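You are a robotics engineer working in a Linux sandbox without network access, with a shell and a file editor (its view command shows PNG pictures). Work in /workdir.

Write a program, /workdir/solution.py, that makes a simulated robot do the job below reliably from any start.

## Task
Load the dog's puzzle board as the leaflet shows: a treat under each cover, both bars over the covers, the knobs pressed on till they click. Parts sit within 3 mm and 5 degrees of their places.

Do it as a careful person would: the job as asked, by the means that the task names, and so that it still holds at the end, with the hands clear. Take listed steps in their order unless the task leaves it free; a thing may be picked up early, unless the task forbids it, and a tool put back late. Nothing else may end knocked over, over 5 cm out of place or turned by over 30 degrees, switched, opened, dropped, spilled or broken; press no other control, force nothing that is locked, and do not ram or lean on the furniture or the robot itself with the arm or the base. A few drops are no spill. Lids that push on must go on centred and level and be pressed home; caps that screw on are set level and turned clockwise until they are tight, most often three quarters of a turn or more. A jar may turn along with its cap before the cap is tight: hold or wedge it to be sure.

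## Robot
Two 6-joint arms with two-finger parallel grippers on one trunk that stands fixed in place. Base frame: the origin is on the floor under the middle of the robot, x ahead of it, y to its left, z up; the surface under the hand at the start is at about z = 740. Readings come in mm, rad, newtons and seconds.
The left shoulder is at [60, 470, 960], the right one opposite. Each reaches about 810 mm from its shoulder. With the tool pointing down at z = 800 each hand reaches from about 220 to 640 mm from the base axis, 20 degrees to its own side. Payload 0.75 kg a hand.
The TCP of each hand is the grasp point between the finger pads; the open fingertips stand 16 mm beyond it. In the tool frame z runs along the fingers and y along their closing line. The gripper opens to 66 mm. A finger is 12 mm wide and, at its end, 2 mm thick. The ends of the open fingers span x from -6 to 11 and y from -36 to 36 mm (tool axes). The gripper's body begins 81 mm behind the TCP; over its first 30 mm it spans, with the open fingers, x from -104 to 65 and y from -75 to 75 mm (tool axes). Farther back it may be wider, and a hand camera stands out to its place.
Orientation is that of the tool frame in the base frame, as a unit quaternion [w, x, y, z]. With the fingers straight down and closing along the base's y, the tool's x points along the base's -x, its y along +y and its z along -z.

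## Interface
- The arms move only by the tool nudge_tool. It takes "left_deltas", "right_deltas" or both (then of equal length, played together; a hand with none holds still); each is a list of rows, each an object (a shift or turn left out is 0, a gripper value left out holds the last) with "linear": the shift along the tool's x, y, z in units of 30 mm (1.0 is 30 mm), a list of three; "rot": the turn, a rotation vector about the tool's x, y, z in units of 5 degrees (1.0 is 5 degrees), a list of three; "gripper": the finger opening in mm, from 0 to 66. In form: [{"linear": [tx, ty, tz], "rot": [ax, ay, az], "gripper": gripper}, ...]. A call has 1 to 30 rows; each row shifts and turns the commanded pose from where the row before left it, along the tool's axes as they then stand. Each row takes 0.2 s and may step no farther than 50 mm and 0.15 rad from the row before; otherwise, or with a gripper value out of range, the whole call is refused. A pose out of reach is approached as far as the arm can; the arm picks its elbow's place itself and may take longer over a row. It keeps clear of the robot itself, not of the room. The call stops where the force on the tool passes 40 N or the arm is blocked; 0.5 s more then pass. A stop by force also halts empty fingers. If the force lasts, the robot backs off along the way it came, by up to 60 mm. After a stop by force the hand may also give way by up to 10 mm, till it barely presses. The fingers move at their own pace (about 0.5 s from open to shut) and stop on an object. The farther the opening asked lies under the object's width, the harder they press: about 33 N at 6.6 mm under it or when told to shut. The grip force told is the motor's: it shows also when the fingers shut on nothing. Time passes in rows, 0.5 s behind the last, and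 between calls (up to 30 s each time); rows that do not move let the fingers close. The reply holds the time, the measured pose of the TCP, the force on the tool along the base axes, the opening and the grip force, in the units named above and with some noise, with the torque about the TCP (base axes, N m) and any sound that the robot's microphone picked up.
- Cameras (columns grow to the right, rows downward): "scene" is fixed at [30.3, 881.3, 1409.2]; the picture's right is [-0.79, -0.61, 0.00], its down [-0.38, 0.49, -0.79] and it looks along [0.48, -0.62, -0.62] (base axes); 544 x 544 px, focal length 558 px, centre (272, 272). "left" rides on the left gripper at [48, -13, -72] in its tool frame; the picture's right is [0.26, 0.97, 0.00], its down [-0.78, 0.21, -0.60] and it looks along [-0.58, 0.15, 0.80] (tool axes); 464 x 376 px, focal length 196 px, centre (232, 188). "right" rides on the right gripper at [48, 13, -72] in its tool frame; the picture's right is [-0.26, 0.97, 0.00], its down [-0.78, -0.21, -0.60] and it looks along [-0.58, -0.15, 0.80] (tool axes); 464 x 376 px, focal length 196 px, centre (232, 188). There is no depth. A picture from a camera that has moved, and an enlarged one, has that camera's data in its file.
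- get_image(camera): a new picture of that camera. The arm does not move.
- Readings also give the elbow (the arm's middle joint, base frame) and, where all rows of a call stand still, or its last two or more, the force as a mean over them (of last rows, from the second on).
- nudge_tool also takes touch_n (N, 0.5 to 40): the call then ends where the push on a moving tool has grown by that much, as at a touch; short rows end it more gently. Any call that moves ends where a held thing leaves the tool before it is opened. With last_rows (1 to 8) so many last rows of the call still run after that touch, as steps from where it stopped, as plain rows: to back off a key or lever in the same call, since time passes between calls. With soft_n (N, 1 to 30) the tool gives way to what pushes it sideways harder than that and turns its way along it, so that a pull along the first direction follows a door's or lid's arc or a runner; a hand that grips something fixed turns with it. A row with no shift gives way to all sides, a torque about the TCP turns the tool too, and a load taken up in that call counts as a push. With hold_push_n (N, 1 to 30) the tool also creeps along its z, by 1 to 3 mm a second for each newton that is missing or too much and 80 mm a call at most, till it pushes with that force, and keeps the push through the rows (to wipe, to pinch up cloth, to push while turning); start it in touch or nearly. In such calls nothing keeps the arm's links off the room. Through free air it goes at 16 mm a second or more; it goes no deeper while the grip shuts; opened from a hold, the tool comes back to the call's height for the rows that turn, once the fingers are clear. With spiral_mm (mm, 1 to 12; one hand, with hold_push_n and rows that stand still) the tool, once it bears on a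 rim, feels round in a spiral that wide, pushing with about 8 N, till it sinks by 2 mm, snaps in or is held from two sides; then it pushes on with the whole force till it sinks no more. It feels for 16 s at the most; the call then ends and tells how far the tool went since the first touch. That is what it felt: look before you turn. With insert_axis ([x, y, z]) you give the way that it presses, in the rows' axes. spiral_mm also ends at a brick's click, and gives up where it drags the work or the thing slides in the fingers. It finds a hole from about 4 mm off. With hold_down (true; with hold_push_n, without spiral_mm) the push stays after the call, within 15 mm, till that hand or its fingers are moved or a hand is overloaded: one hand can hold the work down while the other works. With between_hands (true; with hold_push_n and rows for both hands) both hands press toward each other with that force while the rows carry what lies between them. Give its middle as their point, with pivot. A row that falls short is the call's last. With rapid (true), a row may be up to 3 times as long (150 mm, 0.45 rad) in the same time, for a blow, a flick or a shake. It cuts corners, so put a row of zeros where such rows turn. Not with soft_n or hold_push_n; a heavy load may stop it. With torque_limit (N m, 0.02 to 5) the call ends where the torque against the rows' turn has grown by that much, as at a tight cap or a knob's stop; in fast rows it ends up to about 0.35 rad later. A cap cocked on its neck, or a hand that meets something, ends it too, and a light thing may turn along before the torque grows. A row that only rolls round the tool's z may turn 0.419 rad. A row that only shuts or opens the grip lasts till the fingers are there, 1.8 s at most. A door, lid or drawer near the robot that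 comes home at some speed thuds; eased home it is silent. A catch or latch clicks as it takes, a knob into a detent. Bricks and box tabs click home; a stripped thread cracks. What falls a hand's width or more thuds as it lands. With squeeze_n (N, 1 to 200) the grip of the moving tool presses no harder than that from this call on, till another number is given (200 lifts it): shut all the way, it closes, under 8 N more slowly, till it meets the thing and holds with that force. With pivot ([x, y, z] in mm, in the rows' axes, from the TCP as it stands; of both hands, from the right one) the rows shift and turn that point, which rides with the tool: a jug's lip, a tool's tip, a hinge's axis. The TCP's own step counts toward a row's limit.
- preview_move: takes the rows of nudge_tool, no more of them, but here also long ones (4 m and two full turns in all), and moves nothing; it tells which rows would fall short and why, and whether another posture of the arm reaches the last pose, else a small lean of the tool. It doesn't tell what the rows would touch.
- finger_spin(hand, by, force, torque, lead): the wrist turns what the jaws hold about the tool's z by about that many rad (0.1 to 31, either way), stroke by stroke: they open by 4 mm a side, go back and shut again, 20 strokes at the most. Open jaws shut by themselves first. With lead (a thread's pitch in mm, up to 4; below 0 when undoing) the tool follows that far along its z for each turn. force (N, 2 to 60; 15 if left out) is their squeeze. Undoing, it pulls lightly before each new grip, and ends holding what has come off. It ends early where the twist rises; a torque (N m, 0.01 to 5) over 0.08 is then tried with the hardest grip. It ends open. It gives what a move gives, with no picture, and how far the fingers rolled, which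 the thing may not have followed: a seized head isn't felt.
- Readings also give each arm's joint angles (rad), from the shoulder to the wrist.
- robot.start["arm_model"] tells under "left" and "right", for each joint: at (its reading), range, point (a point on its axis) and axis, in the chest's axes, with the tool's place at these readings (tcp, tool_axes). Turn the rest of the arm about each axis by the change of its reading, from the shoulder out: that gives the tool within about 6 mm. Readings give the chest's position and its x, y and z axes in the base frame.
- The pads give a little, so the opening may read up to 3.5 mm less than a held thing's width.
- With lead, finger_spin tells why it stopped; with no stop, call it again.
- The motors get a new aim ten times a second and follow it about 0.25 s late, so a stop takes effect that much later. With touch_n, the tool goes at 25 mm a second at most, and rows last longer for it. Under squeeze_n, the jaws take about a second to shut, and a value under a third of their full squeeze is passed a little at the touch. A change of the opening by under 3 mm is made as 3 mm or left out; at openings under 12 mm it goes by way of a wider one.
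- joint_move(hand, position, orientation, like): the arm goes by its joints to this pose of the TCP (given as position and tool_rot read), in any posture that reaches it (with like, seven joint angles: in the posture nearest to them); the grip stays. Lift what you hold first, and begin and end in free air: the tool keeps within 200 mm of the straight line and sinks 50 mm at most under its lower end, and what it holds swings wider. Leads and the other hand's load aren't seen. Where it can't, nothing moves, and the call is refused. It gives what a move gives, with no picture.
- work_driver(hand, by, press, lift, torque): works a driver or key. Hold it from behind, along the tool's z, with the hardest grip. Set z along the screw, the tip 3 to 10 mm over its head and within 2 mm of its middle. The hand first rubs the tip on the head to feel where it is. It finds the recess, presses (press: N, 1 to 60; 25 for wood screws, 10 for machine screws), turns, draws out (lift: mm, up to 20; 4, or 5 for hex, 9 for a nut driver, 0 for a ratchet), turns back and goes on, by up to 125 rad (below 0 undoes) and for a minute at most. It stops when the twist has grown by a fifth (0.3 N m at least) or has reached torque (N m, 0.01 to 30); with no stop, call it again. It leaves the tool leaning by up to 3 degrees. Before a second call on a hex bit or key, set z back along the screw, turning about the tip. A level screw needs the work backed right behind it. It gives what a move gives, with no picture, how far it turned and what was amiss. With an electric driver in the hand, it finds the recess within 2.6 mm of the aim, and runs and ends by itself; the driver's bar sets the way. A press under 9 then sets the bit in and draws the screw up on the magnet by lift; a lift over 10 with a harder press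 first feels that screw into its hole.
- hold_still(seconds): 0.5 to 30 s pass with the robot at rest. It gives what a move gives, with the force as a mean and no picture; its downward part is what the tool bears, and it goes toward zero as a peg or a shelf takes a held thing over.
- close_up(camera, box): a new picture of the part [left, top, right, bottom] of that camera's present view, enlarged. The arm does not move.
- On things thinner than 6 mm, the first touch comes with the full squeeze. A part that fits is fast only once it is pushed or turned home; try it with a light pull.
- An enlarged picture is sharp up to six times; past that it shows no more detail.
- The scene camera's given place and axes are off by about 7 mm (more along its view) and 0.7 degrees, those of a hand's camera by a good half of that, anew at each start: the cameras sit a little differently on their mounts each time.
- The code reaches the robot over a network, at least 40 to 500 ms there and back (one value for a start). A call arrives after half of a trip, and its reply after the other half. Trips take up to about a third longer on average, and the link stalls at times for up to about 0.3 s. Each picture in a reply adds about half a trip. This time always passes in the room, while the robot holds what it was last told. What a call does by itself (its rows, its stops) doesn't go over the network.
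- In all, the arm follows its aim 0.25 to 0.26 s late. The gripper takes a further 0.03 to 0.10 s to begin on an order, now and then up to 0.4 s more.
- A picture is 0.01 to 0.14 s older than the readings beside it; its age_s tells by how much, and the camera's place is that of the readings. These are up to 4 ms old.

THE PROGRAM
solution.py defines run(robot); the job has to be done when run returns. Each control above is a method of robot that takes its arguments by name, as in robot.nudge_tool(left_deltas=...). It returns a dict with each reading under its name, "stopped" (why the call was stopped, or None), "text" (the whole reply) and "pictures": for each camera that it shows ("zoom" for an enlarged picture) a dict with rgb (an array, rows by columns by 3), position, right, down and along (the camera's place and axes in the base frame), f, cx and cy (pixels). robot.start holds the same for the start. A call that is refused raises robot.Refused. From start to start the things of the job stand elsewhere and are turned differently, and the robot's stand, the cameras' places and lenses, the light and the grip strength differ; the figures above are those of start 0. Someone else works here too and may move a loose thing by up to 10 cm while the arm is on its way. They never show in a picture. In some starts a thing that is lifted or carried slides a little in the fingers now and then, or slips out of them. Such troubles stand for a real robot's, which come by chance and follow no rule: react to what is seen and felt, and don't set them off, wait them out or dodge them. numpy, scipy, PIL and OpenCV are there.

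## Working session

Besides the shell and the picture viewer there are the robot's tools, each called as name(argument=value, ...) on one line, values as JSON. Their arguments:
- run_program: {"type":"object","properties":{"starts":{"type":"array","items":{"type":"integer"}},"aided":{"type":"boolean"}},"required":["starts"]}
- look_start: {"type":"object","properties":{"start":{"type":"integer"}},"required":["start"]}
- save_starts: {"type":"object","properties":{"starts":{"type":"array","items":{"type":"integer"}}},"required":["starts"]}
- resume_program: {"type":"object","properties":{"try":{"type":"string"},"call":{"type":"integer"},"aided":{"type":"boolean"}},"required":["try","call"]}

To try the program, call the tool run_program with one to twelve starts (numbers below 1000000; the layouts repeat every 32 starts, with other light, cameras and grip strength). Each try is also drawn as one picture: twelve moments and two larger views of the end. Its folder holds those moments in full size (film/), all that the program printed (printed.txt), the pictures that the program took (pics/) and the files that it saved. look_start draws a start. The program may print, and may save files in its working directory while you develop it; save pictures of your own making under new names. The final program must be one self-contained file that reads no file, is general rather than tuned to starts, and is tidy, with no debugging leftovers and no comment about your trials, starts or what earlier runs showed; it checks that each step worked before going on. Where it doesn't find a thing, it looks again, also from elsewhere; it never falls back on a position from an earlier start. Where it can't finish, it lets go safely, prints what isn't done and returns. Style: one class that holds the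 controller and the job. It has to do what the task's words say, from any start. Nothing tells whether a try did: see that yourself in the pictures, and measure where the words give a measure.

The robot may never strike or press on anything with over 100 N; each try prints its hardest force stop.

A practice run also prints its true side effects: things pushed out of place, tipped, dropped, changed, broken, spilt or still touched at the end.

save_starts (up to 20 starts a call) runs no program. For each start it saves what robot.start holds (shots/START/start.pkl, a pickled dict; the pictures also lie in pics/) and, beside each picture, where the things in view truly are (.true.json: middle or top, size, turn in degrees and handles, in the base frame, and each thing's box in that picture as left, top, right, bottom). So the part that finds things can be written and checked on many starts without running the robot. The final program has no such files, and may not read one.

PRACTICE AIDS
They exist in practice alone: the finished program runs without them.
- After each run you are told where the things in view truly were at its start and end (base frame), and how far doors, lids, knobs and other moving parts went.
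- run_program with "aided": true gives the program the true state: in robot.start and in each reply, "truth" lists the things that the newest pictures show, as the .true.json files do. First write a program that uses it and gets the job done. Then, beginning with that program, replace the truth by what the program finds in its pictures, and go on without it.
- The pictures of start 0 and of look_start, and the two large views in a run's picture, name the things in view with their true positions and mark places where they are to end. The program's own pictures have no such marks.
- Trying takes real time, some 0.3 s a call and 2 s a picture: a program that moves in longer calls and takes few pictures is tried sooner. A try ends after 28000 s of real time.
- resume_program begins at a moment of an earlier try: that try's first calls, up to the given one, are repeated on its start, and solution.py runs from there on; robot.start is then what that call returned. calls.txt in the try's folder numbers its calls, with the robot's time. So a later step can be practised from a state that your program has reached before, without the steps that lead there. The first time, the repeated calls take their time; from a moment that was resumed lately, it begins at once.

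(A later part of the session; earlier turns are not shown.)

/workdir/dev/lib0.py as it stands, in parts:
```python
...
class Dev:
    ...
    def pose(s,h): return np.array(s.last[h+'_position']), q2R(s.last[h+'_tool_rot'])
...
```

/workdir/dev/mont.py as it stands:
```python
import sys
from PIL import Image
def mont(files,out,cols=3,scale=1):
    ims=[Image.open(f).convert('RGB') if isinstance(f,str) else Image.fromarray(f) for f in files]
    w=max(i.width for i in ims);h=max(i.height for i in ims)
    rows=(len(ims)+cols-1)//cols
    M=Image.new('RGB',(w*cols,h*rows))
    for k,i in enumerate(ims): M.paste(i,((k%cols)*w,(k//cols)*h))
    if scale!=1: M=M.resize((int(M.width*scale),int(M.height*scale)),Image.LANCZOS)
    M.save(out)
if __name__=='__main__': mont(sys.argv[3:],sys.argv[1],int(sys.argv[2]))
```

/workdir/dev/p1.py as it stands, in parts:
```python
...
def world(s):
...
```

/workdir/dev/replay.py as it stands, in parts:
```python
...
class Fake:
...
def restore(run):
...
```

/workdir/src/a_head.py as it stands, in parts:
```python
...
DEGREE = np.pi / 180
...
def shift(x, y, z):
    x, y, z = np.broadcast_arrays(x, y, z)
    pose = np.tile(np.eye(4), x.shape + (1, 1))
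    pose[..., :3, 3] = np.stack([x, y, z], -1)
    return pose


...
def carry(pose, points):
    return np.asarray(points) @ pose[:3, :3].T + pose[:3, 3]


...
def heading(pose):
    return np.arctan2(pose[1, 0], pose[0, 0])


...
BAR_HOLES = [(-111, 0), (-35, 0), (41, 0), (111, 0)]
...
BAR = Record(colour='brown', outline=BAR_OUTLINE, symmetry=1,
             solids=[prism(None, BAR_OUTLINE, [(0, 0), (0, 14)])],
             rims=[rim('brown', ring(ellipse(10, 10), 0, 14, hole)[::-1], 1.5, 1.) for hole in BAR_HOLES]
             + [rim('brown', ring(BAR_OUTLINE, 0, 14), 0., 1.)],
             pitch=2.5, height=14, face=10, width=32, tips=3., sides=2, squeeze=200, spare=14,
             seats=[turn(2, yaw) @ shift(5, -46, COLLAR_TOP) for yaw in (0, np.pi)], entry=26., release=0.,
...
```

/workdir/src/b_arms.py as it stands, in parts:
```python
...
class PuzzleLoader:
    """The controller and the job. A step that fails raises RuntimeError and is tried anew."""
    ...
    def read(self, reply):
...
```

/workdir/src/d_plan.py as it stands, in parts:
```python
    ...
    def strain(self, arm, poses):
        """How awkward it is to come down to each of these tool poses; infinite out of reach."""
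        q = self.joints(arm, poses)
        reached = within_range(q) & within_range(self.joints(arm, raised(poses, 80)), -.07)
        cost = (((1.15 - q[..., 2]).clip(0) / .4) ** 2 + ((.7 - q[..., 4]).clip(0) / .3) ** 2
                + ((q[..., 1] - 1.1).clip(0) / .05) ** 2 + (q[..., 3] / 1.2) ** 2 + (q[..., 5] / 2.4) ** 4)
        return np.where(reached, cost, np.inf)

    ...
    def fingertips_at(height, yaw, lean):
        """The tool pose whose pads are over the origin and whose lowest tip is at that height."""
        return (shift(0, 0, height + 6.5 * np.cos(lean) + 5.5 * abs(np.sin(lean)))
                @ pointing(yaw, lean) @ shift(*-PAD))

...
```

```bash
cd /workdir && cat > tmp/r1.py <<'E'
exec(open('dev/replay.py').read())
d=PuzzleLoader(Fake()); arm=d.arms[0]
leans=np.arange(0,56,5)*DEGREE
for r in list(range(180,340,20))+list(range(500,780,20)):
    tools=shift(60+r,470,740)@d.fingertips_at(10,0,leans)
    e=d.strain(arm,tools)+(leans/.3)**2
    print(r,e.argmin()*5,e.round(1))
E
python3 tmp/r1.py; cat > tmp/r2.py <<'E'
exec(open('dev/p1.py').read().split("if __name__")[0])
for s in range(16):
    d=world(s)
    out=f'{s} board {d.board.pose[:2,3]} {heading(d.board.pose)/DEGREE:.0f}'
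    for p in d.parts:
        if p.kind is BAR and p.pose is not None:
            out+=f' | bar {p.pose[:2,3]} {heading(p.pose)/DEGREE:.0f} r {[round(min(norm(carry(p.pose,[*h,0])[:2]-a.shoulder[:2,3]) for a in d.arms)) for h in BAR_HOLES]}'
    print(out)
E
python3 tmp/r2.py; ls shots
```

```text
180 0 [1.6 inf inf inf inf inf inf inf inf inf inf inf]
200 0 [1.4 2.5 inf inf inf inf inf inf inf inf inf inf]
220 0 [1.1 2.2 inf inf inf inf inf inf inf inf inf inf]
240 0 [0.9 1.9 inf inf inf inf inf inf inf inf inf inf]
260 0 [0.7 1.6 inf inf inf inf inf inf inf inf inf inf]
280 0 [0.5 1.3 2.7 inf inf inf inf inf inf inf inf inf]
300 0 [0.3 1.  2.3 inf inf inf inf inf inf inf inf inf]
320 0 [0.2 0.8 2.  inf inf inf inf inf inf inf inf inf]
500 0 [0.  0.1 0.3 1.  2.2 4.1 inf inf inf inf inf inf]
520 0 [0.  0.1 0.3 0.8 1.9 3.6 inf inf inf inf inf inf]
540 0 [0.  0.1 0.3 0.8 1.7 3.3 5.5 inf inf inf inf inf]
560 5 [0.2 0.1 0.3 0.8 1.5 2.9 5.  inf inf inf inf inf]
580 5 [1.  0.4 0.4 0.8 1.4 2.6 4.5 inf inf inf inf inf]
600 10 [inf 1.2 0.7 0.8 1.4 2.4 4.1 6.5 inf inf inf inf]
620 15 [inf inf 1.6 1.1 1.4 2.2 3.7 5.9 inf inf inf inf]
640 20 [inf inf inf 2.5 1.8 2.2 3.4 5.4 inf inf inf inf]
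660 25 [inf inf inf inf 4.1 2.7 3.3 4.9 7.4 inf inf inf]
680 30 [inf inf inf inf inf 7.2 3.7 4.7 6.8 inf inf inf]
700 35 [inf inf inf inf inf inf inf 5.9 6.5 8.9 inf inf]
720 45 [ inf  inf  inf  inf  inf  inf  inf  inf 10.8  9.5  inf  inf]
740 0 [inf inf inf inf inf inf inf inf inf inf inf inf]
760 0 [inf inf inf inf inf inf inf inf inf inf inf inf]
0 board [469. 145.] -33 | bar [570. -80.] 10 r [546, 611, 679, 742] | bar [ 533. -158.] -177 r [665, 597, 532, 474]
1 board [465.  49.] -27 | bar [ 478. -154.] -7 r [451, 499, 554, 609] | bar [ 546. -244.] 4 r [434, 503, 574, 641]
2 board [527. -41.] 4 | bar [ 614. -204.] 4 r [513, 582, 653, 719] | bar [ 768. -417.] -93 r [732, 715, 706, 705]
3 board [540.  58.] -90 | bar [ 503. -139.] 175 r [640, 580, 523, 476] | bar [ 555. -200.] 180 r [663, 595, 528, 469]
4 board [398. -10.] 107 | bar [639. -83.] -108 r [759, 724, 665, 613] | bar [ 394. -288.] -177 r [483, 412, 344, 284]
5 board [451. -32.] -76 | bar [ 565. -235.] 0 r [459, 525, 594, 659] | bar [ 463. -294.] -179 r [544, 472, 402, 340]
6 board [554.  65.] -99 | bar [ 560. -179.] -5 r [492, 550, 612, 672] | bar [ 341. -266.] 87 r [291, 326, 374, 426]
7 board [465. -26.] 0 | bar [ 494. -192.] -179 r [613, 546, 481, 425] | bar [ 427. -309.] -176 r [507, 434, 362, 299]
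8 board [373.  99.] 90 | bar [536. -93.] 2 r [522, 579, 641, 700] | bar [ 555. -150.] -180 r [685, 619, 555, 500]
9 board [514. -34.] 10 | bar [ 486. -211.] 4 r [403, 468, 535, 599] | bar [ 546. -310.] 167 r [609, 542, 477, 421]
10 board [464.  16.] -161 | bar [ 562. -183.] 6 r [479, 546, 616, 681] | bar [ 322. -319.] -86 r [365, 319, 287, 273]
11 board [534.   5.] 171 | bar [ 569. -192.] -3 r [489, 550, 615, 677] | bar [ 543. -265.] -180 r [628, 557, 487, 425]
12 board [495.  70.] -100 | bar [ 565. -135.] 0 r [517, 577, 641, 701] | bar [ 522. -206.] 175 r [627, 561, 499, 445]
13 board [489.  40.] -164 | bar [ 553. -185.] -8 r [487, 542, 602, 660] | bar [ 509. -252.] 179 r [600, 531, 463, 403]
14 board [489.  38.] 10 | bar [ 625. -155.] 5 r [547, 615, 684, 750] | bar [ 512. -407.] 2 r [346, 422, 497, 567]
15 board [461.  -1.] -170 | bar [ 377. -219.] 12 r [309, 373, 441, 506] | bar [ 576. -310.] 177 r [646, 573, 502, 438]
0
1
10
11
12
13
14
15
2
3
4
5
6
7
8
9
```

```bash
cd /workdir && grep -n -B14 -A6 "\[304\] SETBACK" runs/021_start0/log.txt | cut -c1-200; grep -n -B3 -A30 "\[147\] APPROACH" runs/021_start0/log.txt | cut -c1-200 | tail -24
```

```text
331-      [294] glide right to [ 434.5 -292.5  792.8] miss [-0.7 -1.3 -0.3] q [ 0.7  0.5  1.9 -0.6  0.8  2.0]
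332-   [295] refit treat True score 1.00 share 1.40 n1 moved [ 0.5  1.9  0.5  0.0  0.3 -2.3] z 6.4
333-      [296] trim [-1.2  0.9 -2.7  0.1  0.5 -2.2] -> [ 0.5 -1.1  0.6 -0.1 -0.2  0.1] F [-3.0 -2.0  1.0]
334-      [297] trim [ 0.5 -1.1 -7.5 -0.1 -0.2  0.1] -> [-0.5 -1.1 -0.6  0.0 -0.1 -0.1] F [-3.0 -3.0  2.0]
335-      [298] trim [-0.5 -1.1 -8.0  0.0 -0.1 -0.1] -> [-1.3 -1.3 -1.4  0.0  0.1 -0.1] F [-1.0 -1.0  2.0]
336-      [299] trim [-1.3 -1.3 -1.4  0.0  0.1 -0.1] -> [ 0.7  3.0  0.7  0.2 -1.1  0.3] F [-2.0 -2.0  3.0]
337-   arrived [-1.5 -2.2  1.5  1.0  0.5 -0.2]
338-      [300] grip 0 -> 15.9 6.4 moved [ 0.1 -0.4 -0.4]
339-      [301] glide right to [ 433.4 -293.9  823.7] miss [-0.8 -1.9 -1.2] q [ 0.6  0.5  1.8 -0.5  1.0  1.9]
340-   [302] gauge  treat 0.94 [ 0.3 -0.0  0.1  0.1  0.6 -0.1] 1.00 [-0.4  0.0  1.8  0.1  4.4 -0.2]
341-[302] FIT treat right [-106.0  -46.0    8.0] lean 25
342-      [303] glide right to [301.9 132.3 837.7] miss [ 1.3 -0.4  1.9] q [ 1.2  0.9  0.9  0.1  0.9 -0.3]
343-   [304] gauge SLID treat 0.58 [ 0.2 -0.0  0.1  0.1  0.3 -0.3] 0.78 [  0.3   0.0   2.2   0.1 -12.9  -1.0]
344-   [304] refit board True score 0.86 share 0.42 n2 moved [-0.3  0.4  0.2 -0.1  0.0  0.1] z 0.2
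345:[304] SETBACK the right arm cannot reach there
346-[304] SETDOWN treat
347-      [306] glide right to [ 472.9 -429.8  784.6] miss [-0.2 -0.9 -0.5] q [ 0.0  0.5  1.9  0.3  0.7 -1.5]
348-      [307] trim [-0.3 -0.9 -8.7 -0.1  0.1 -0.1] -> [ 0.4 -1.3  0.8  0.2 -0.1 -0.3] F [1.0 0.0 1.0]
349-      [308] trim [ 0.4 -1.3 -7.9  0.2 -0.1 -0.3] -> [-0.1 -0.0 -3.1  0.5  0.1  0.0] F [-3.0 -1.0  8.0]
350-      [309] trim [-0.1 -0.0 -3.1  0.5  0.1  0.0] -> [ 0.4  0.4  2.1  0.7 -0.1  0.1] F [-1.0 -1.0  5.0]
351-      [311] grip 21.5 -> 21.5 0.0 moved [0.4 0.2 0.1]
155-      [154] trim [-0.2 -0.6 -9.3 -0.1 -0.1  0.1] -> [ 0.2 -0.8  0.3 -0.2 -0.3  0.1] F [ 1.0 -0.0  2.0]
156-      [155] trim [ 0.2 -0.8 -9.0 -0.2 -0.3  0.1] -> [ 1.8 -0.5  2.2 -0.1 -0.9 -0.3] F [-2.0  1.0  1.0]
157-   arrived [ 2.1 -0.6  1.8  0.4  0.8 -0.4]
158-      [158] glide left to [ 325.6 -116.4  779.0] miss [-25.7 -11.5  -6.1] q [-1.2  1.2  0.5  0.2  1.2 -0.5]
159-[159] SETBACK the left arm cannot reach there
160-DRAG board [227.4 -58.5 740.2] -45 51 None
161-[159] APPROACH treat right at [ 517.6 -244.0  744.4] 26 tilt 0 lean 0 gap 39 t 350.8
162-      [161] glide left to [341.0 541.7 960.0] miss [ 0.8 -0.1  1.4] q [ 0.2 -0.2  2.1  0.0  1.2  0.0]
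163-      [162] glide right to [ 519.9 -242.9  833.9] miss [0.7 0.0 0.2] q [ 0.5  0.7  1.3 -0.0  1.2 -0.0]
164-      [163] grip 39 -> 38.9 0.0 moved [-0.6 -0.1 -1.4]
165-   [164] refit treat True score 1.00 share 1.35 n1 moved [-0.0 -0.5  1.5  0.2  0.1  4.0] z 5.3
166-      [165] glide right to [ 520.0 -243.3  790.4] miss [0.3 0.2 0.3] q [ 0.5  0.8  1.3 -0.0  1.1 -0.1]
167-   [166] refit treat True score 1.00 share 1.35 n1 moved [-0.1  0.2  0.4 -0.0  0.0 -0.6] z 5.7
168-      [167] trim [ 0.1  0.5 -8.8 -0.2  0.1 -0.5] -> [ 0.7  1.0  1.2 -0.0 -0.2 -0.2] F [-1.0 -0.0  2.0]
169-      [168] trim [ 0.7  1.0 -7.7 -0.0 -0.2 -0.2] -> [ 0.3  0.4  0.9 -0.1 -0.1  0.1] F [-1.0 -1.0  1.0]
170-   arrived [ 0.5 -0.3  0.9 -0.2  0.1  0.1]
171-      [169] grip 0 -> 15.9 6.2 moved [-0.8  0.8 -1.1]
172-      [170] glide right to [ 518.9 -242.8  820.3] miss [-1.1 -0.3 -3.1] q [ 0.5  0.7  1.3  0.0  1.1 -0.1]
173-   [171] gauge  treat 0.93 [ 0.3 -0.0  0.2  0.1  1.0  0.1] 1.00 [ 1.0 -0.0  0.2  0.0  1.1 -0.1]
174-[171] FIT treat right [106.0  46.0   8.0] lean 1
175-      [172] glide right to [336.1 -99.8 834.3] miss [-0.9  0.0 -1.0] q [ 0.9  0.5  1.6 -0.0  1.0  0.1]
176-   [173] gauge SLID treat 0.44 [ 0.2 -0.0  0.1 -0.0  0.4  0.2] 0.81 [ 1.6 -0.0 -1.2 -0.0  4.5  0.5]
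177-   [173] refit board False score 0.11 share 0.06 n2 moved [-12.6   5.8  -0.1  -0.0   0.0  -4.9] z -0.1
178-[173] SETBACK the board is not where it was
```

```bash
cd /workdir && for s in 0 1 2 4; do echo == $s; grep -E "FIT .*cover|gauge.*cover|PUSH|letgo.*cover|RESULT.*cover|SETBACK.*cover" runs/021_start$s/log.txt | cut -c1-170 | head -70; done | head -210
```

```text
== 0
[366] SETBACK the pentagon cover is not where it was
   [390] gauge  pentagon cover 1.00 [ 0.3  0.0 -0.4 -0.1  0.4 -0.5] 0.99 [ 0.2  0.0 -0.8 -0.0  1.0 -0.6]
[390] FIT pentagon cover left [-46.0  46.0  30.0] lean 0
   [392] gauge  pentagon cover 0.92 [ 0.4 -0.1 -0.5  0.0  0.3 -0.3] 0.91 [ 1.0 -0.0 -1.0  0.1 -1.1 -0.4]
   [394] gauge  pentagon cover 0.92 [ 0.3 -0.1 -0.5  0.1  0.3 -0.3] 0.92 [ 1.4 -0.1 -1.4  0.2 -2.1 -0.4]
   letgo pentagon cover [-0.9 -0.0  0.5  0.0  0.5 -0.2]
   RESULT pentagon cover [-0.3 -0.7  0.1  0.5 -1.8 -0.2] 1.00
   [423] gauge  round cover 1.00 [ 0.2 -0.1  0.4  0.0 -0.1 -0.2] 1.00 [ 0.3 -0.1  0.8  0.0 -0.8 -0.5]
[423] FIT round cover left [-106.0  -46.0   30.0] lean 10
   [425] gauge  round cover 0.91 [ 0.3 -0.3  0.4  0.0 -0.2  0.1] 0.92 [ 1.5 -0.2  0.4  0.2 -4.5  0.3]
   [427] gauge  round cover 0.88 [ 0.2 -0.2  0.3  0.1 -0.1  0.0] 0.89 [ 0.8 -0.2  0.4  0.2 -2.0 -0.1]
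   letgo round cover [-0.4  0.9  1.0 -0.3  0.2  0.4]
   RESULT round cover [-0.4  0.5  0.6  2.2 -2.2 -1.3] 1.00
   [450] gauge  triangle cover 1.00 [-0.2 -0.3  0.4  0.2 -0.3 -0.3] 1.00 [-0.1 -0.2  0.8  0.4 -0.6 -0.3]
[450] FIT triangle cover left [ 46.0 -46.0  30.0] lean 10
   [452] gauge  triangle cover 0.95 [-0.2 -0.4  0.3  0.3 -0.1 -0.3] 0.96 [-0.7 -0.3  0.6  0.4  1.3 -0.5]
   [454] gauge  triangle cover 1.00 [-0.0 -0.3  0.2  0.3 -0.0 -0.3] 1.00 [-0.5 -0.3  0.5  0.4  1.4 -0.5]
   letgo triangle cover [-0.2 -0.2  1.1  0.7  0.2  0.2]
   RESULT triangle cover [ 0.3 -0.3  0.3 -1.3 -0.8 -0.2] 1.00
   [479] gauge  oval cover 0.92 [ 1.4 -0.2 -0.2  0.1  0.8 -1.7] 0.91 [ 2.8 -0.1 -3.0  0.1 -3.8 -4.5]
[479] FIT oval cover left [30.0 46.0 30.0] lean 11
   [481] gauge SLID oval cover 0.76 [ 1.5 -0.2 -0.1  0.0  0.8 -1.3] 0.84 [ 1.8 -0.0 -2.9  0.0  1.1 -5.7]
   [483] gauge  oval cover 0.92 [ 0.2 -0.0 -0.0 -0.1  0.1 -0.8] 0.92 [-0.4  0.0 -0.3 -0.2  2.9 -1.9]
   [488] PUSH 8 moved [-0.5  0.4 -7.8] clicked None
   [489] gauge  oval cover 0.54 [ 0.7  0.2 -0.1 -0.1  0.3  0.9] 0.61 [ 3.9 -0.5 -5.3  0.7 -2.2 -3.3]
   letgo oval cover [-0.8  0.5  1.4 -0.8  0.9 -0.3]
   RESULT oval cover [ 0.4 -0.8  1.1 -5.3  0.5 -2.2] 0.99
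[497] SETBACK the oval cover does not sit right
   [511] gauge  oval cover 0.89 [-1.8  0.5  0.7 -0.2 -1.5  1.5] 0.90 [-3.6  0.1  4.1  0.1  3.1  0.8]
[511] FIT oval cover right [30.0 46.0 30.0] lean 8
   [513] gauge SLID oval cover 0.87 [-1.8  0.5  0.6 -0.3 -1.4  1.1] 0.96 [-3.7  0.0  4.9  0.2  3.6 -0.7]
   [515] gauge  oval cover 0.92 [ 0.1  0.1 -0.0  0.1  0.2 -0.0] 0.95 [-0.4  0.1  0.1  0.0  1.5  0.2]
   letgo oval cover [-0.9  0.1  0.7  0.1  0.9 -0.2]
   RESULT oval cover [ 0.1 -0.6  1.3 -2.8 -0.6 -1.7] 0.95
   [541] gauge  hexagon cover 1.00 [-0.0 -0.1  0.1 -0.1 -0.1 -0.1] 1.00 [ 0.0 -0.1  0.2 -0.0 -0.3 -0.0]
[541] FIT hexagon cover left [106.0  46.0  30.0] lean 19
   [544] gauge  hexagon cover 0.99 [ 0.0 -0.1 -0.0 -0.1 -0.2  0.0] 0.99 [ 0.3 -0.1 -0.0  0.1 -1.5  0.2]
   [546] gauge  hexagon cover 0.97 [ 0.1 -0.2  0.1 -0.1 -0.3  0.0] 0.94 [ 0.3 -0.2  0.0 -0.1 -1.5  0.2]
   [550] PUSH 8 moved [-0.1  1.1 -6.5] clicked None
   [551] gauge  hexagon cover 0.85 [ 0.1  0.1 -0.2  0.1  0.0 -0.6] 0.86 [ 0.9  0.1 -0.3 -0.1 -3.0 -0.5]
   letgo hexagon cover [ 0.2  0.1  0.8 -0.0  0.9  0.6]
   RESULT hexagon cover [ 0.3 -0.1 -0.4  2.2 -1.9 -0.1] 1.00
   [576] gauge  square cover 0.98 [ 0.4 -0.2  0.3 -0.0  0.3 -0.3] 0.98 [ 0.4 -0.2  0.3  0.0  0.4 -0.3]
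   [604] gauge  square cover 1.00 [ 0.0 -0.0  0.2  0.0 -0.1  0.1] 1.00 [ 0.2 -0.0  0.3  0.1 -0.7  0.2]
[604] FIT square cover left [-30.0 -46.0  30.0] lean 1
   [606] gauge  square cover 0.75 [-0.3  0.0  0.2 -0.1 -0.4  0.6] 0.75 [ 0.2  0.1  0.2 -0.1 -2.1  0.7]
   [608] gauge SLID square cover 0.82 [-1.4  0.7 -0.4 -0.5 -1.1  0.3] 1.00 [  3.2   0.1  -1.9  -0.1 -14.1   1.3]
   [615] PUSH 8 moved [-0.1  2.1 -2.6] clicked None
   [616] gauge  square cover 1.00 [ 0.4 -0.2  0.3  0.1  0.2  0.1] 0.98 [ 1.2 -0.1  0.2  0.1 -3.5  0.1]
   letgo square cover [-0.5  0.7  0.5 -1.3 -0.1  0.1]
   RESULT square cover [-0.3  0.4 -0.1 -2.8 -0.9 -0.0] 1.00
   [712] PUSH 18 moved [-0.7  0.2 -1.5] clicked True
   [744] PUSH 18 moved [ 1.1 -0.4 -4.2] clicked False
   [764] PUSH 30 moved [-1.0 -1.7 -2.1] clicked True
== 1
   [292] gauge  pentagon cover 1.00 [-0.8 -0.3  0.3  0.1 -1.0  0.1] 1.00 [ 1.1 -0.3 -0.1  0.3 -4.8  0.4]
[292] FIT pentagon cover left [-46.0  46.0  30.0] lean 2
   [294] gauge  pentagon cover 1.00 [-0.0 -0.7 -0.1  0.5  0.1  0.2] 1.00 [-0.9 -0.5  0.4  0.7  2.4  0.3]
   [296] gauge  pentagon cover 0.92 [ 0.1 -0.5 -0.2  0.3  0.1  0.2] 0.93 [ 0.3 -0.4 -0.6  0.6 -0.3  0.3]
   [304] PUSH 8 moved [-0.7  0.6 -7.5] clicked None
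   [305] gauge SLID pentagon cover 0.80 [-0.2 -0.3 -0.5  0.2 -0.0  0.0] 1.00 [ 0.0 -0.5 -1.6  0.6  1.0  0.4]
   letgo pentagon cover [-0.2 -1.3  2.2  0.5 -0.5 -0.6]
   RESULT pentagon cover [-0.3 -0.8  0.6 -3.3 -0.5 -0.4] 0.99
   [324] gauge  oval cover 0.90 [-0.4 -0.4 -0.4  0.4 -0.5 -0.3] 0.90 [ 0.5 -0.4 -1.7  0.5 -2.9 -0.7]
[324] FIT oval cover left [30.0 46.0 30.0] lean 1
   [326] gauge  oval cover 0.99 [ 0.1 -0.5 -0.3  0.5 -0.0 -1.0] 0.93 [-0.4 -0.3 -1.4  0.4  1.9 -2.5]
   [328] gauge  oval cover 0.83 [ 0.5 -0.7 -0.2  0.6  0.4 -1.0] 0.83 [ 0.3 -0.4 -0.5  0.7  1.6 -2.8]
   [334] PUSH 8 moved [ 1.1 -0.5 -2.4] clicked None
   [335] gauge  oval cover 0.58 [ 1.3  0.3  0.0 -0.1  0.8  1.3] 0.62 [-3.3 -0.4 -3.2  0.4 18.8  0.1]
   letgo oval cover [ 1.8  0.8  0.7 -0.1  0.4 -0.4]
   RESULT oval cover [ 1.6 -0.6  5.1 -3.5 -4.4 -6.9] 0.89
[343] SETBACK the oval cover does not sit right
   [355] gauge  oval cover 0.66 [-0.9 -0.1  0.0 -0.0 -0.6  0.2] 0.71 [-0.9 -0.3  8.1  0.2 -4.5  3.6]
[355] FIT oval cover left [30.0 46.0 30.0] lean 1
   [357] gauge  oval cover 0.83 [-1.4 -0.3  0.1  0.1 -0.8  0.1] 0.85 [-3.3 -0.2  3.3  0.2  4.1  0.1]
   [359] gauge SLID oval cover 0.65 [-1.0 -0.4  0.2  0.2 -0.3 -0.2] 0.75 [-3.0 -0.4  3.5  0.4  5.0 -0.2]
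   [367] PUSH 8 moved [ 3.1 -2.2 -7.5] clicked None
   [368] gauge SLID oval cover 0.43 [ 1.1  0.6 -0.2 -0.4  0.9  0.3] 0.79 [-0.2 -0.4 -7.1  0.9 15.8 -2.1]
   letgo oval cover [-5.6  1.2  5.5  3.5 16.0  2.5]
   RESULT oval cover [-0.0 -1.0  1.7 -3.8 -2.1 -1.0] 0.98
   [388] gauge  round cover 1.00 [-0.1 -0.7  0.2  0.5 -0.3  0.2] 1.00 [ 0.9 -0.6  0.9  0.8 -4.0  0.8]
[388] FIT round cover left [-106.0  -46.0   30.0] lean 5
   [390] gauge  round cover 0.88 [-0.1 -0.8  0.3  0.3 -0.4 -0.0] 0.86 [-0.2 -0.6  1.1  0.8 -0.9 -1.0]
   [392] gauge  round cover 0.84 [ 0.1 -0.7  0.6  0.5 -0.2  0.2] 0.84 [ 1.0 -0.5  1.7  0.5 -3.7  0.1]
   [399] PUSH 8 moved [-0.4  1.0 -8.2] clicked None
   [400] gauge SLID round cover 0.61 [ 0.0 -0.0 -0.3 -0.0  0.0  0.1] 0.85 [ 0.2 -0.5 -3.8  0.5  1.2  1.5]
   letgo round cover [-0.9  0.8  1.4  0.9  2.1 -0.9]
   RESULT round cover [-0.1 -0.0  0.1 -0.7 -2.8  2.5] 1.00
   [419] gauge  triangle cover 0.99 [ 0.3 -0.8  0.6  0.5  0.2  0.7] 0.99 [-0.0 -0.6  1.1  0.8  1.2  0.7]
[419] FIT triangle cover left [ 46.0 -46.0  30.0] lean 10
   [421] gauge  triangle cover 0.98 [ 0.4 -0.8  0.4  0.7  0.1  0.2] 0.98 [-0.1 -0.7  1.1  0.8  1.1  0.1]
   [423] gauge  triangle cover 1.00 [ 0.7 -1.0 -0.0  0.8  0.6  0.5] 0.99 [-1.0 -0.7  1.4  0.8  7.0 -0.5]
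   letgo triangle cover [ 0.3  0.5  1.1 -0.3  0.0  0.3]
   RESULT triangle cover [-0.2  0.4  1.6 -0.6  1.0 -0.4] 0.99
   [453] gauge  hexagon cover 0.97 [ 0.0 -0.8  0.6  0.6 -0.6  0.1] 0.98 [ 0.9 -0.6  0.8  0.9 -3.8  0.2]
[453] FIT hexagon cover left [106.0  46.0  30.0] lean 10
   [455] gauge  hexagon cover 0.99 [ 0.3 -0.5  0.7  0.4 -0.6  0.1] 0.99 [ 1.5 -0.4  0.8  0.7 -5.0  0.6]
   [457] gauge  hexagon cover 0.94 [ 0.3 -0.8  0.2  0.6 -0.2 -0.1] 0.99 [ 1.3 -0.5  0.2  0.8 -3.4  0.2]
   [470] PUSH 8 moved [-0.9  0.1 -7.4] clicked None
   [471] gauge SLID hexagon cover 0.85 [ 0.3 -0.3 -0.1  0.3 -0.0 -0.8] 0.95 [ 1.7 -0.3 -0.9  0.5 -3.4 -0.3]
   letgo hexagon cover [-0.3  0.5  0.1  3.2 -0.8  0.2]
   RESULT hexagon cover [ 0.2  0.1 -0.4  1.6 -0.4  0.5] 0.99
   [492] gauge  square cover 0.96 [ 0.2 -0.6  0.5  0.3 -0.3  0.0] 0.96 [ 0.1 -0.5  0.7  0.5 -0.3 -0.0]
[492] FIT square cover left [-30.0 -46.0  30.0] lean 35
   [494] gauge SLID square cover 0.76 [-0.1 -0.2  1.4  0.1 -0.3 -0.1] 0.92 [-0.3  0.4  3.1 -0.4 -1.9 -0.0]
   [496] gauge  square cover 0.91 [ 0.1  0.2  0.6 -0.0 -0.6  0.2] 0.90 [ 0.2  0.2  1.1 -0.2 -1.5  0.3]
   letgo square cover [ 1.6  1.9 -2.4  0.4 -0.5  0.1]
   RESULT square cover [-0.5 -0.2 -0.2 -0.1  0.7  0.9] 1.00
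== 2
   [314] gauge  round cover 0.97 [-0.4 -0.5 -0.0  0.1 -0.5 -0.1] 0.95 [-0.4 -0.3  2.0  0.2 -2.1  0.4]
[314] FIT round cover left [-106.0  -46.0   30.0] lean 2
   [316] gauge  round cover 0.90 [-0.4 -0.5  0.4  0.3 -0.5  0.2] 0.88 [-0.1 -0.2  2.9  0.2 -3.3  1.3]
   [318] gauge  round cover 0.80 [-0.2 -0.6 -0.1  0.3 -0.5  0.1] 0.78 [ 0.1 -0.2  2.9  0.1 -3.8  1.7]
   [327] PUSH 8 moved [ 0.6  0.1 -6.1] clicked None
   [328] gauge SLID round cover 0.71 [ 1.0 -0.5 -0.3  0.2  0.6 -0.1] 0.99 [ 1.6 -0.5 -6.0  0.5 -1.8  1.0]
[329] SETBACK the round cover did not go in
[329] FIT round cover left [-106.0  -46.0   30.0] lean 3
   [331] gauge  round cover 0.94 [-0.0 -0.0  0.3 -0.0 -0.1 -0.2] 1.00 [ 0.5 -0.0  3.0 -0.0 -4.8 -1.7]
   [333] gauge  round cover 0.93 [ 0.1 -0.0  0.2 -0.1 -0.1 -0.1] 1.00 [ 1.6 -0.1  3.3 -0.0 -9.8 -2.0]
   letgo round cover [ 2.0 -0.5  2.4  0.2 -0.2  0.3]
   RESULT round cover [ 0.3 -0.1  0.2 -1.8 -0.5  1.7] 1.00
   [365] gauge  pentagon cover 0.96 [-0.1 -0.3  0.2  0.2 -0.2 -0.3] 1.00 [-0.8 -0.2  0.6  0.4  1.5 -0.2]
[365] FIT pentagon cover left [-46.0  46.0  30.0] lean 1
   [367] gauge  pentagon cover 1.00 [ 0.1 -0.4  0.6  0.2 -0.3 -0.5] 1.00 [ 0.3 -0.3  1.0  0.3 -1.4 -0.4]
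   [369] gauge  pentagon cover 0.99 [ 0.2 -0.4  0.4  0.3 -0.1 -0.3] 0.99 [ 0.3 -0.3  0.8  0.4 -0.9 -0.3]
   letgo pentagon cover [ 0.2 -0.3  1.2  0.6  0.2  0.0]
   RESULT pentagon cover [ 0.8 -0.9  0.5 -0.9 -3.6  0.1] 0.98
   [394] gauge  square cover 1.00 [ 0.3 -0.3  0.4  0.2  0.0  0.4] 1.00 [ 0.2 -0.3  0.9  0.3  0.2  0.6]
[394] FIT square cover left [-30.0 -46.0  30.0] lean 4
   [396] gauge  square cover 0.85 [-1.5 -0.4 -0.1  0.3 -0.9  1.2] 0.83 [-2.2 -0.2  3.0  0.3 -0.8  1.4]
   [398] gauge  square cover 0.91 [-1.5 -0.2 -0.1  0.2 -1.3  0.5] 0.92 [-1.4 -0.1  3.0  0.2 -3.8  0.6]
   letgo square cover [ 0.7 -0.1  1.0 -0.4 -0.4  0.0]
   RESULT square cover [-0.6 -0.1 -0.4 -0.6 -1.0  0.1] 1.00
   [422] gauge  hexagon cover 1.00 [ 0.2 -0.5  0.4  0.4 -0.1  0.3] 1.00 [ 0.5 -0.4  0.6  0.6 -1.4  0.5]
[422] FIT hexagon cover left [106.0  46.0  30.0] lean 15
   [424] gauge  hexagon cover 0.97 [ 0.3 -0.4  1.0 -0.2 -0.6 -0.3] 0.97 [ 0.7 -0.3  1.2  0.0 -2.1 -0.2]
   [426] gauge  hexagon cover 0.89 [ 0.4 -0.3  0.9  0.1 -0.4 -0.2] 0.89 [ 0.8 -0.2  1.1  0.2 -2.0 -0.2]
   letgo hexagon cover [-0.3 -0.2  0.3  0.6  0.5 -0.1]
   RESULT hexagon cover [-0.0 -0.4 -0.6 -0.8 -0.8 -0.5] 0.98
   [451] gauge  oval cover 0.89 [-0.2 -0.2  0.7  0.1 -0.5  1.8] 0.88 [ 1.0 -0.1  1.4  0.2 -6.0  1.5]
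[451] FIT oval cover left [30.0 46.0 30.0] lean 14
   [453] gauge  oval cover 0.91 [ 0.2 -0.4  0.3  0.4  0.0  1.2] 0.91 [ 0.2 -0.4  0.7  0.5 -0.2  0.9]
   [455] gauge  oval cover 0.89 [ 0.4 -0.3  0.1  0.4  0.0  1.3] 0.90 [ 0.0 -0.3 -0.6  0.4  1.6  2.2]
   [466] PUSH 8 moved [-0.9  1.3 -6.0] clicked None
   [467] gauge  oval cover 0.72 [-0.1 -0.7 -0.4  0.4 -0.1 -1.8] 0.78 [-0.0 -0.5 -0.3  0.4 -3.2 -4.3]
   letgo oval cover [-0.7  0.5  2.8 -0.4  0.2  2.6]
   RESULT oval cover [-0.7 -0.1  1.4 -1.5 -2.1  1.1] 0.94
   [489] gauge  triangle cover 0.55 [-2.0 -0.3  0.3 -0.2 -0.5  0.2] 0.70 [-2.4  0.1  1.8 -0.9 -2.2 -0.5]
   [515] gauge  triangle cover 0.89 [ 1.7  0.0 -1.8  0.4  1.1 -1.5] 0.96 [ 2.1 -0.3 -3.6  0.4  0.6 -1.4]
[515] FIT triangle cover left [ 46.0 -46.0  30.0] lean 16
   [517] gauge SLID triangle cover 0.76 [ 1.9  0.1 -1.7  0.2  1.5 -1.2] 1.00 [ 3.4 -0.4 -5.2  0.6 -2.4 -0.9]
   [519] gauge  triangle cover 0.96 [ 0.4 -0.1 -0.3  0.1  0.0  0.1] 0.95 [ 0.8 -0.1 -1.0  0.1 -1.6  0.3]
   [524] PUSH 8 moved [-1.0  1.8 -9.2] clicked None
   [525] gauge  triangle cover 0.87 [-0.2  0.2 -1.1  0.2  0.2  0.4] 0.89 [ 1.3 -0.1 -3.3  0.2 -4.6  1.3]
   letgo triangle cover [ 0.3  0.2  0.2 -0.3  0.7 -0.1]
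   RESULT triangle cover [-0.2 -1.1  1.3  0.1 -0.1 -0.1] 0.97
   [556] PUSH 8 moved [  1.1   0.1 -11.6] clicked None
== 4
   [242] gauge  hexagon cover 1.00 [-1.1  0.1  0.2 -0.2 -0.7 -0.4] 1.00 [-1.1  0.2  0.7 -0.2 -1.1 -0.6]
[242] FIT hexagon cover left [106.0  46.0  30.0] lean 1
   [244] gauge  hexagon cover 1.00 [-1.2 -0.0  0.2  0.0 -0.6 -0.1] 1.00 [-1.4 -0.0  0.4  0.0  0.0 -0.1]
   [246] gauge  hexagon cover 1.00 [-1.0  0.1  0.3 -0.0 -0.7 -0.0] 1.00 [-1.2  0.1  0.7 -0.0 -0.5  0.0]
   letgo hexagon cover [ 0.1 -0.4  1.0  0.1  0.3 -0.1]
   RESULT hexagon cover [ 0.2 -0.5 -0.3  0.8 -1.7 -0.1] 0.98
   [271] gauge  triangle cover 0.98 [-0.0 -0.2  0.2  0.2 -0.1  0.2] 0.98 [ 0.1 -0.1  0.3  0.3 -0.4  0.3]
[271] FIT triangle cover left [ 46.0 -46.0  30.0] lean 5
   [273] gauge  triangle cover 1.00 [-0.0 -0.3  0.5  0.1 -0.3  0.3] 1.00 [ 0.2 -0.2  0.7  0.3 -1.3  0.5]
   [275] gauge  triangle cover 0.98 [ 0.1 -0.3  0.4  0.2 -0.0  0.4] 0.98 [ 0.0 -0.2  0.7  0.3  0.1  0.4]
   [282] PUSH 8 moved [ 0.1 -0.3 -7.4] clicked None
   [283] gauge  triangle cover 0.83 [ 0.2 -0.1 -0.5  0.1  0.2  0.4] 0.86 [ 0.8 -0.2 -1.3  0.3 -0.1  0.5]
   letgo triangle cover [ 0.7 -0.9  0.8 -0.1 -0.3 -0.4]
   RESULT triangle cover [ 0.2 -0.4  0.8  0.6 -0.9 -0.7] 1.00
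   [303] gauge  pentagon cover 1.00 [-0.5 -0.2  0.2  0.1 -0.5  0.8] 1.00 [-0.2 -0.1  0.0  0.1 -2.1  0.8]
[303] FIT pentagon cover left [-46.0  46.0  30.0] lean 9
   [306] gauge  pentagon cover 1.00 [-0.4 -0.1  0.0  0.2 -0.3  1.0] 1.00 [-0.0 -0.1 -0.1  0.2 -1.7  1.1]
   [308] gauge  pentagon cover 0.99 [-0.3 -0.2  0.1  0.0 -0.4  0.7] 1.00 [ 0.2 -0.1 -0.3  0.1 -2.3  0.8]
   [315] PUSH 8 moved [-1.3  0.4 -8.3] clicked None
   [316] gauge SLID pentagon cover 0.79 [ 0.0 -0.3 -0.4  0.1  0.1 -0.4] 0.88 [  1.7   0.2  -8.6  -0.1 -15.2   0.2]
[317] SETBACK the pentagon cover did not go in
[317] FIT pentagon cover left [-46.0  46.0  30.0] lean 6
   [319] gauge SLID pentagon cover 0.56 [ 0.9 -0.5  0.7  0.1  0.4  0.6] 1.00 [ 0.5 -0.3  7.8  0.0 11.3 -0.3]
   [321] gauge  pentagon cover 1.00 [-0.1  0.0 -0.1  0.0 -0.2 -0.1] 1.00 [-0.7 -0.0  0.5 -0.1  2.7 -0.3]
   letgo pentagon cover [-0.8 -1.7  1.8 -0.1 -0.8 -0.1]
   RESULT pentagon cover [-0.3 -0.7  0.8 -3.5  1.0 -0.3] 0.98
   [349] gauge  square cover 1.00 [ 0.1  0.1 -0.3  0.0 -0.3  0.3] 1.00 [ 0.3  0.1 -0.4 -0.0 -0.9  0.3]
[349] FIT square cover left [-30.0 -46.0  30.0] lean 6
   [351] gauge  square cover 0.84 [-1.3  0.4  0.1 -0.2 -1.0  0.7] 0.83 [-2.3  0.3  2.2 -0.3 -0.0  0.6]
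   [353] gauge  square cover 0.86 [-1.8  0.3  0.1 -0.1 -1.3  0.2] 0.88 [-2.7  0.3  2.5 -0.3  0.4  0.2]
   letgo square cover [ 1.6  1.0  0.2  0.2 -0.4  0.1]
   RESULT square cover [-0.3 -0.4  0.2 -0.0  1.5  0.3] 1.00
   [381] gauge  round cover 0.96 [-0.7 -0.1  0.2  0.0 -0.8 -0.6] 0.98 [-0.3  0.0  0.1 -0.1 -2.8 -1.6]
[381] FIT round cover left [-106.0  -46.0   30.0] lean 19
   [383] gauge  round cover 0.97 [-0.5 -0.1  0.1  0.1 -0.7 -0.4] 0.95 [-0.1 -0.1 -0.1  0.0 -2.9 -0.9]
   [385] gauge  round cover 0.89 [-0.5 -0.2  0.2  0.1 -0.7 -0.4] 0.87 [-0.1 -0.0 -0.0 -0.1 -3.2 -1.4]
   [393] PUSH 8 moved [-0.1  1.2 -4.9] clicked None
   [394] gauge SLID round cover 0.44 [-0.8 -0.4 -0.6  0.3 -0.5 -0.2] 0.81 [-6.8  0.2 -1.3 -0.1  7.0  0.3]
[395] SETBACK the round cover did not go in
[395] FIT round cover left [-106.0  -46.0   30.0] lean 27
   [397] gauge  round cover 0.77 [ 0.1 -0.2 -0.3  0.3  0.0 -0.3] 0.75 [  6.0  -0.5   0.7   0.5 -20.0  -1.1]
   [399] gauge  round cover 0.93 [ 0.1 -0.1 -0.4  0.2 -0.0 -0.5] 0.90 [ 0.4 -0.1 -1.4  0.1 -1.7 -1.0]
   [409] PUSH 8 moved [-0.3  0.2 -5.4] clicked None
   [410] gauge SLID round cover 0.52 [ 0.4  0.2  0.2 -0.1  0.2  0.1] 0.87 [  7.9  -0.2  -1.6   0.1 -10.0   1.0]
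   letgo round cover [ -0.3   1.7  -0.1   6.6 -10.3  -1.0]
   RESULT round cover [-0.6 -0.2  0.6  1.9  1.4  3.8] 1.00
   [433] gauge  oval cover 0.92 [ 0.2  0.1  1.3 -0.1  0.4 -0.1] 0.93 [ 0.1  0.1  1.7 -0.2  0.5 -0.1]
   [460] gauge  oval cover 0.89 [-0.7 -0.2 -0.4  0.2 -0.5  1.1] 0.93 [-0.7 -0.2 -1.6  0.3 -0.5  1.7]
[460] FIT oval cover left [30.0 46.0 30.0] lean 0
   [462] gauge  oval cover 0.92 [-0.3 -0.3 -0.4  0.3 -0.2 -0.1] 0.90 [-0.8 -0.2 -1.7  0.4  2.3 -0.5]
   [464] gauge SLID oval cover 0.70 [ 0.2 -0.4 -0.4  0.2 -0.0  0.5] 0.78 [ 1.3 -0.3 -1.2  0.4 -3.2  0.3]
```

```bash
cd /workdir && cat dev/k2.py; python3 dev/k2.py 021_start0:479,481,483 021_start1:324,326,328 021_start2:451,453,455 021_start4:460,462,464
```

```text
exec(open('dev/replay.py').read())
ims=[]
for a in sys.argv[1:]:
    run,ns=a.split(':'); d,L=restore(run); P=[d.board]+d.parts
    for n in map(int,ns.split(',')):
        v=getview(d,n); k,g,p,_,sc=next(f for f in v.fits if f[0])
        im=overlay(v,P[k].kind,g,scr(d,sc),3); c=np.int32(pixels(v,carry(g,[0,0,8]))*3)
        im=im[max(c[1]-220,0):c[1]+180,c[0]-230:c[0]+230].copy(); cv2.putText(im,f'{run[4:]} {n}',(4,16),0,.55,(255,255,255),2); ims.append(im)
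mont(ims,'tmp/a.png',4)
```

View /workdir/tmp/a.png

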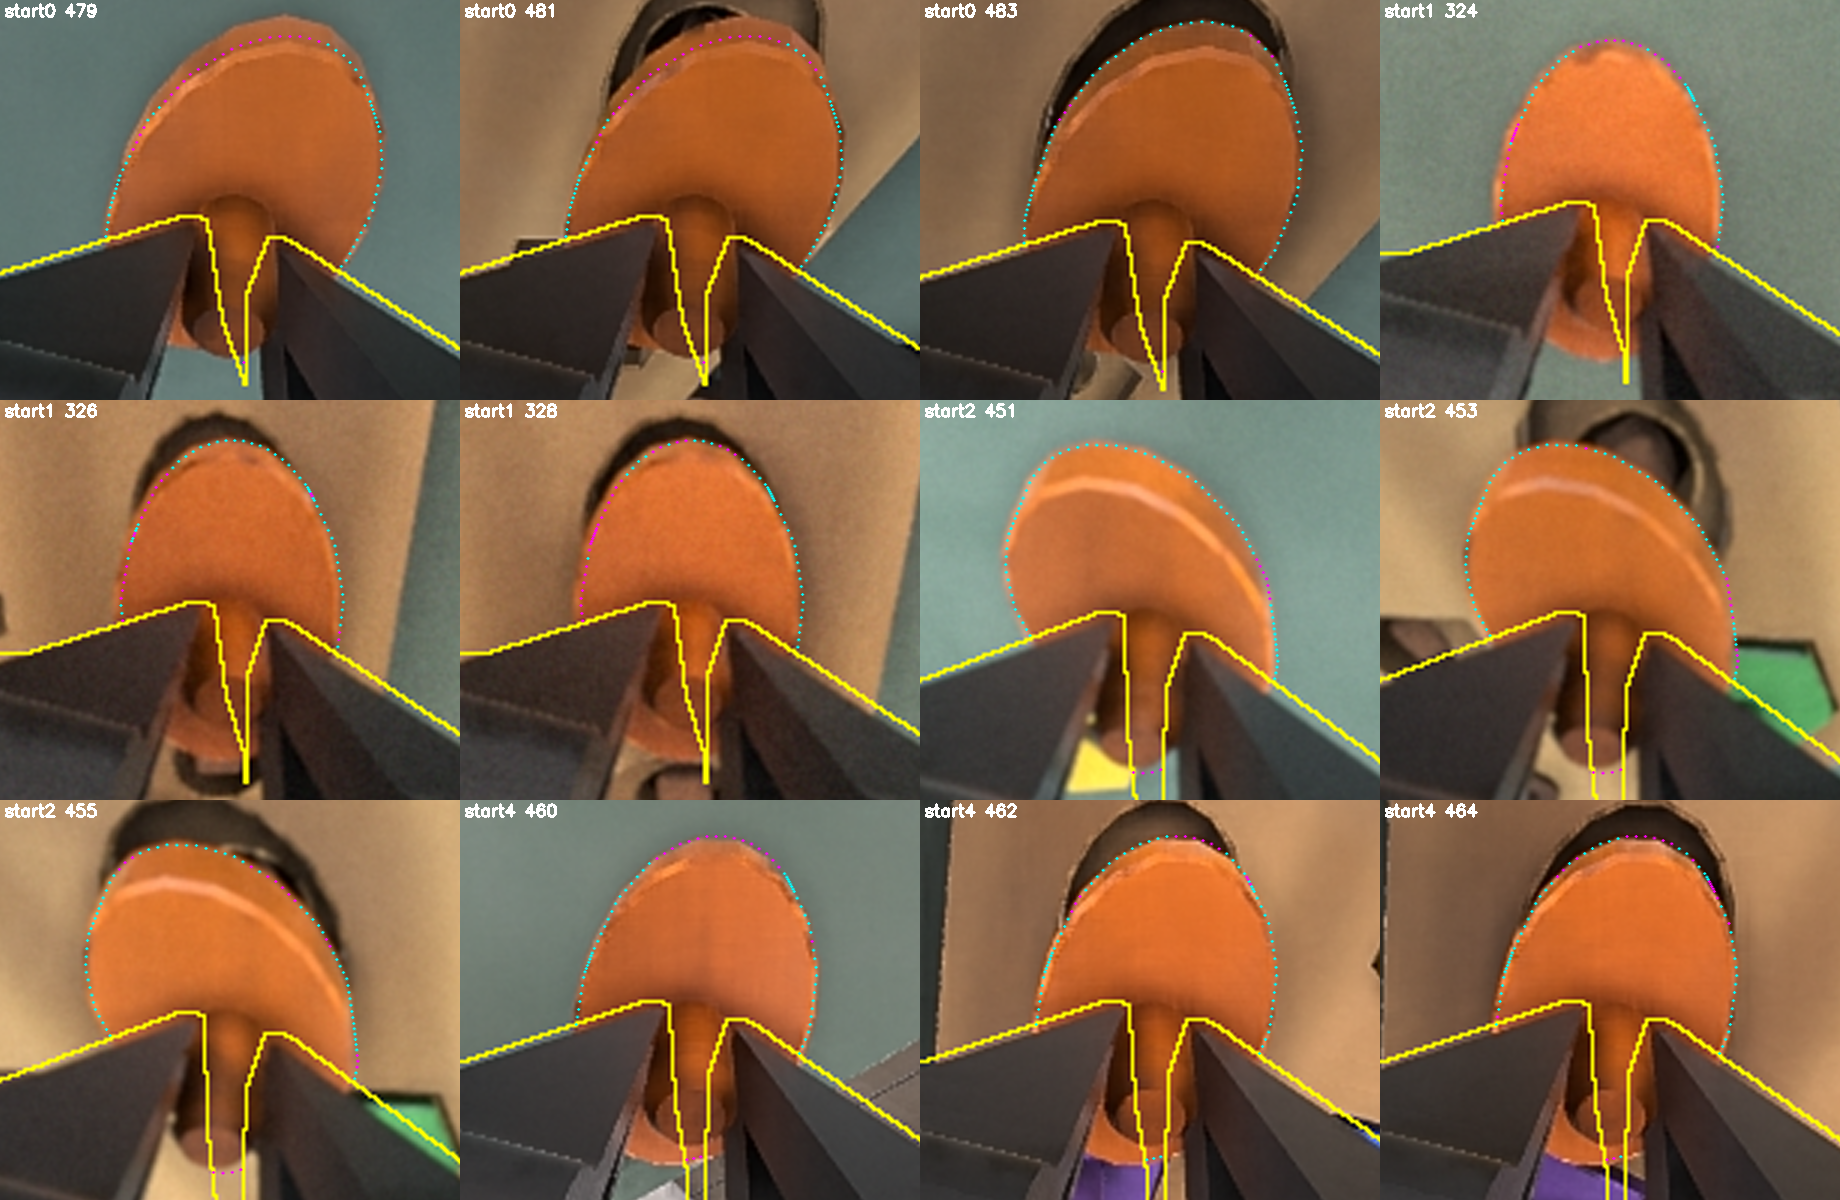

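```bash
cd /workdir && cat dev/k1.py; python3 - <<'E'
exec(open('dev/replay.py').read())
d,L=restore('021_start0')
for t in d.V[483]['truth']: print(t)
E
```

```text
exec(open('dev/replay.py').read())
import re
np.set_printoptions(precision=1,floatmode='fixed')
for run in sys.argv[2:]:
    d,L=restore(run); P=[d.board]+d.parts; txt=open(f'runs/{run}/log.txt').read()
    for n,o in d.V.items():
        f={('b' if x[0]==0 else 'p'):x for x in o['fits']}
        if len(f)<2 or not o['truth'] or o['gap']>36: continue
        name=P[f['p'][0]].name
        if not re.search(sys.argv[1],name) or f'[{n}] gauge' not in txt: continue
        T=o['truth']; T=T['things'] if isinstance(T,dict) else T
        B=[t for t in T if 'board' in t['name']]; C=[t for t in T if name in t['name']]
        if not B or not C: continue
        K=P[f['p'][0]].kind
        est=carry(f['p'][2],[0,0,K.height/2])-carry(f['b'][2],[0,0,35])
        c=min(C,key=lambda t:norm(np.subtract(t['centre'],B[0]['centre'])-est)); tr=np.subtract(c['centre'],B[0]['centre'])
        v=getview(d,n); tool=d.tool(v.arm,v.q); x=unit(tool[:3,0]*[1,1,0]); y=np.cross(UP,x)
        h=(inv(f['b'][2])@f['p'][2])[2,3]-K.seats[0][2,3]
        per=360/K.symmetry if K is not BAR else 180
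        dy=((heading(f['p'][2])-heading(f['b'][2]))/DEGREE-(c['yaw']-B[0]['yaw'])+per/2)%per-per/2
        if h<K.entry+30: print(run[4:],n,f'{name:15} h {h:4.0f} true-est(x,y,z)',np.array([x,y,UP])@(tr-est),f'yaw {dy:5.1f} tilt est {tilt(f["p"][2])/DEGREE:.0f} true',c['tilt'])
{'name': 'puzzle board', 'centre': [330.0, 20.0, 775.0], 'size': [300.0, 190.0, 70.0], 'yaw': -100.0, 'tilt': 0, 'foot_top_z': [740.0, 810.0]}
{'name': 'dog treat', 'centre': [303.0, 134.0, 757.0], 'size': [17.0, 17.0, 17.0], 'yaw': 81.0, 'tilt': 0, 'foot_top_z': [749.0, 766.0]}
{'name': 'dog treat', 'centre': [357.0, -92.0, 757.0], 'size': [17.0, 17.0, 17.0], 'yaw': -10.0, 'tilt': 0, 'foot_top_z': [749.0, 766.0]}
{'name': 'dog treat', 'centre': [370.0, -17.0, 757.0], 'size': [17.0, 17.0, 17.0], 'yaw': -9.0, 'tilt': 0, 'foot_top_z': [749.0, 766.0]}
{'name': 'dog treat', 'centre': [383.0, 58.0, 757.0], 'size': [17.0, 17.0, 17.0], 'yaw': 80.0, 'tilt': 0, 'foot_top_z': [749.0, 766.0]}
{'name': 'dog treat', 'centre': [276.0, -16.0, 757.0], 'size': [17.0, 17.0, 17.0], 'yaw': -9.0, 'tilt': 0, 'foot_top_z': [749.0, 766.0]}
{'name': 'dog treat', 'centre': [289.0, 59.0, 757.0], 'size': [17.0, 17.0, 17.0], 'yaw': -10.0, 'tilt': 0, 'foot_top_z': [749.0, 766.0]}
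{'name': 'round cover', 'centre': [303.0, 133.0, 789.0], 'size': [52.0, 52.0, 38.0], 'yaw': -48.0, 'tilt': 0, 'foot_top_z': [770.0, 808.0]}
{'name': 'square cover', 'centre': [771.0, 435.0, 759.0], 'size': [47.0, 47.0, 38.0], 'yaw': 139.0, 'tilt': 0, 'foot_top_z': [740.0, 778.0]}
{'name': 'triangle cover', 'centre': [273.0, -23.0, 789.0], 'size': [61.0, 53.0, 38.0], 'yaw': 140.0, 'tilt': 0, 'foot_top_z': [770.0, 808.0]}
{'name': 'hexagon cover', 'centre': [504.0, 640.0, 759.0], 'size': [59.0, 51.0, 38.0], 'yaw': -110.0, 'tilt': 0, 'foot_top_z': [740.0, 778.0]}
{'name': 'oval cover', 'centre': [369.0, -18.0, 810.0], 'size': [62.0, 42.0, 38.0], 'yaw': -100.0, 'tilt': 2, 'foot_top_z': [790.0, 830.0]}
{'name': 'pentagon cover', 'centre': [379.0, 55.0, 789.0], 'size': [56.0, 53.0, 38.0], 'yaw': 116.0, 'tilt': 0, 'foot_top_z': [770.0, 808.0]}
{'name': 'lock bar', 'centre': [569.0, -91.0, 747.0], 'size': [270.0, 32.0, 14.0], 'yaw': 18.0, 'tilt': 0, 'foot_top_z': [740.0, 754.0]}
{'name': 'lock bar', 'centre': [533.0, -159.0, 747.0], 'size': [270.0, 32.0, 14.0], 'yaw': -177.0, 'tilt': 0, 'foot_top_z': [740.0, 754.0]}
{'name': 'lock knob', 'centre': [520.0, 368.0, 753.0], 'size': [30.0, 30.0, 26.0], 'yaw': -47.0, 'tilt': 0, 'foot_top_z': [740.0, 766.0]}
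```

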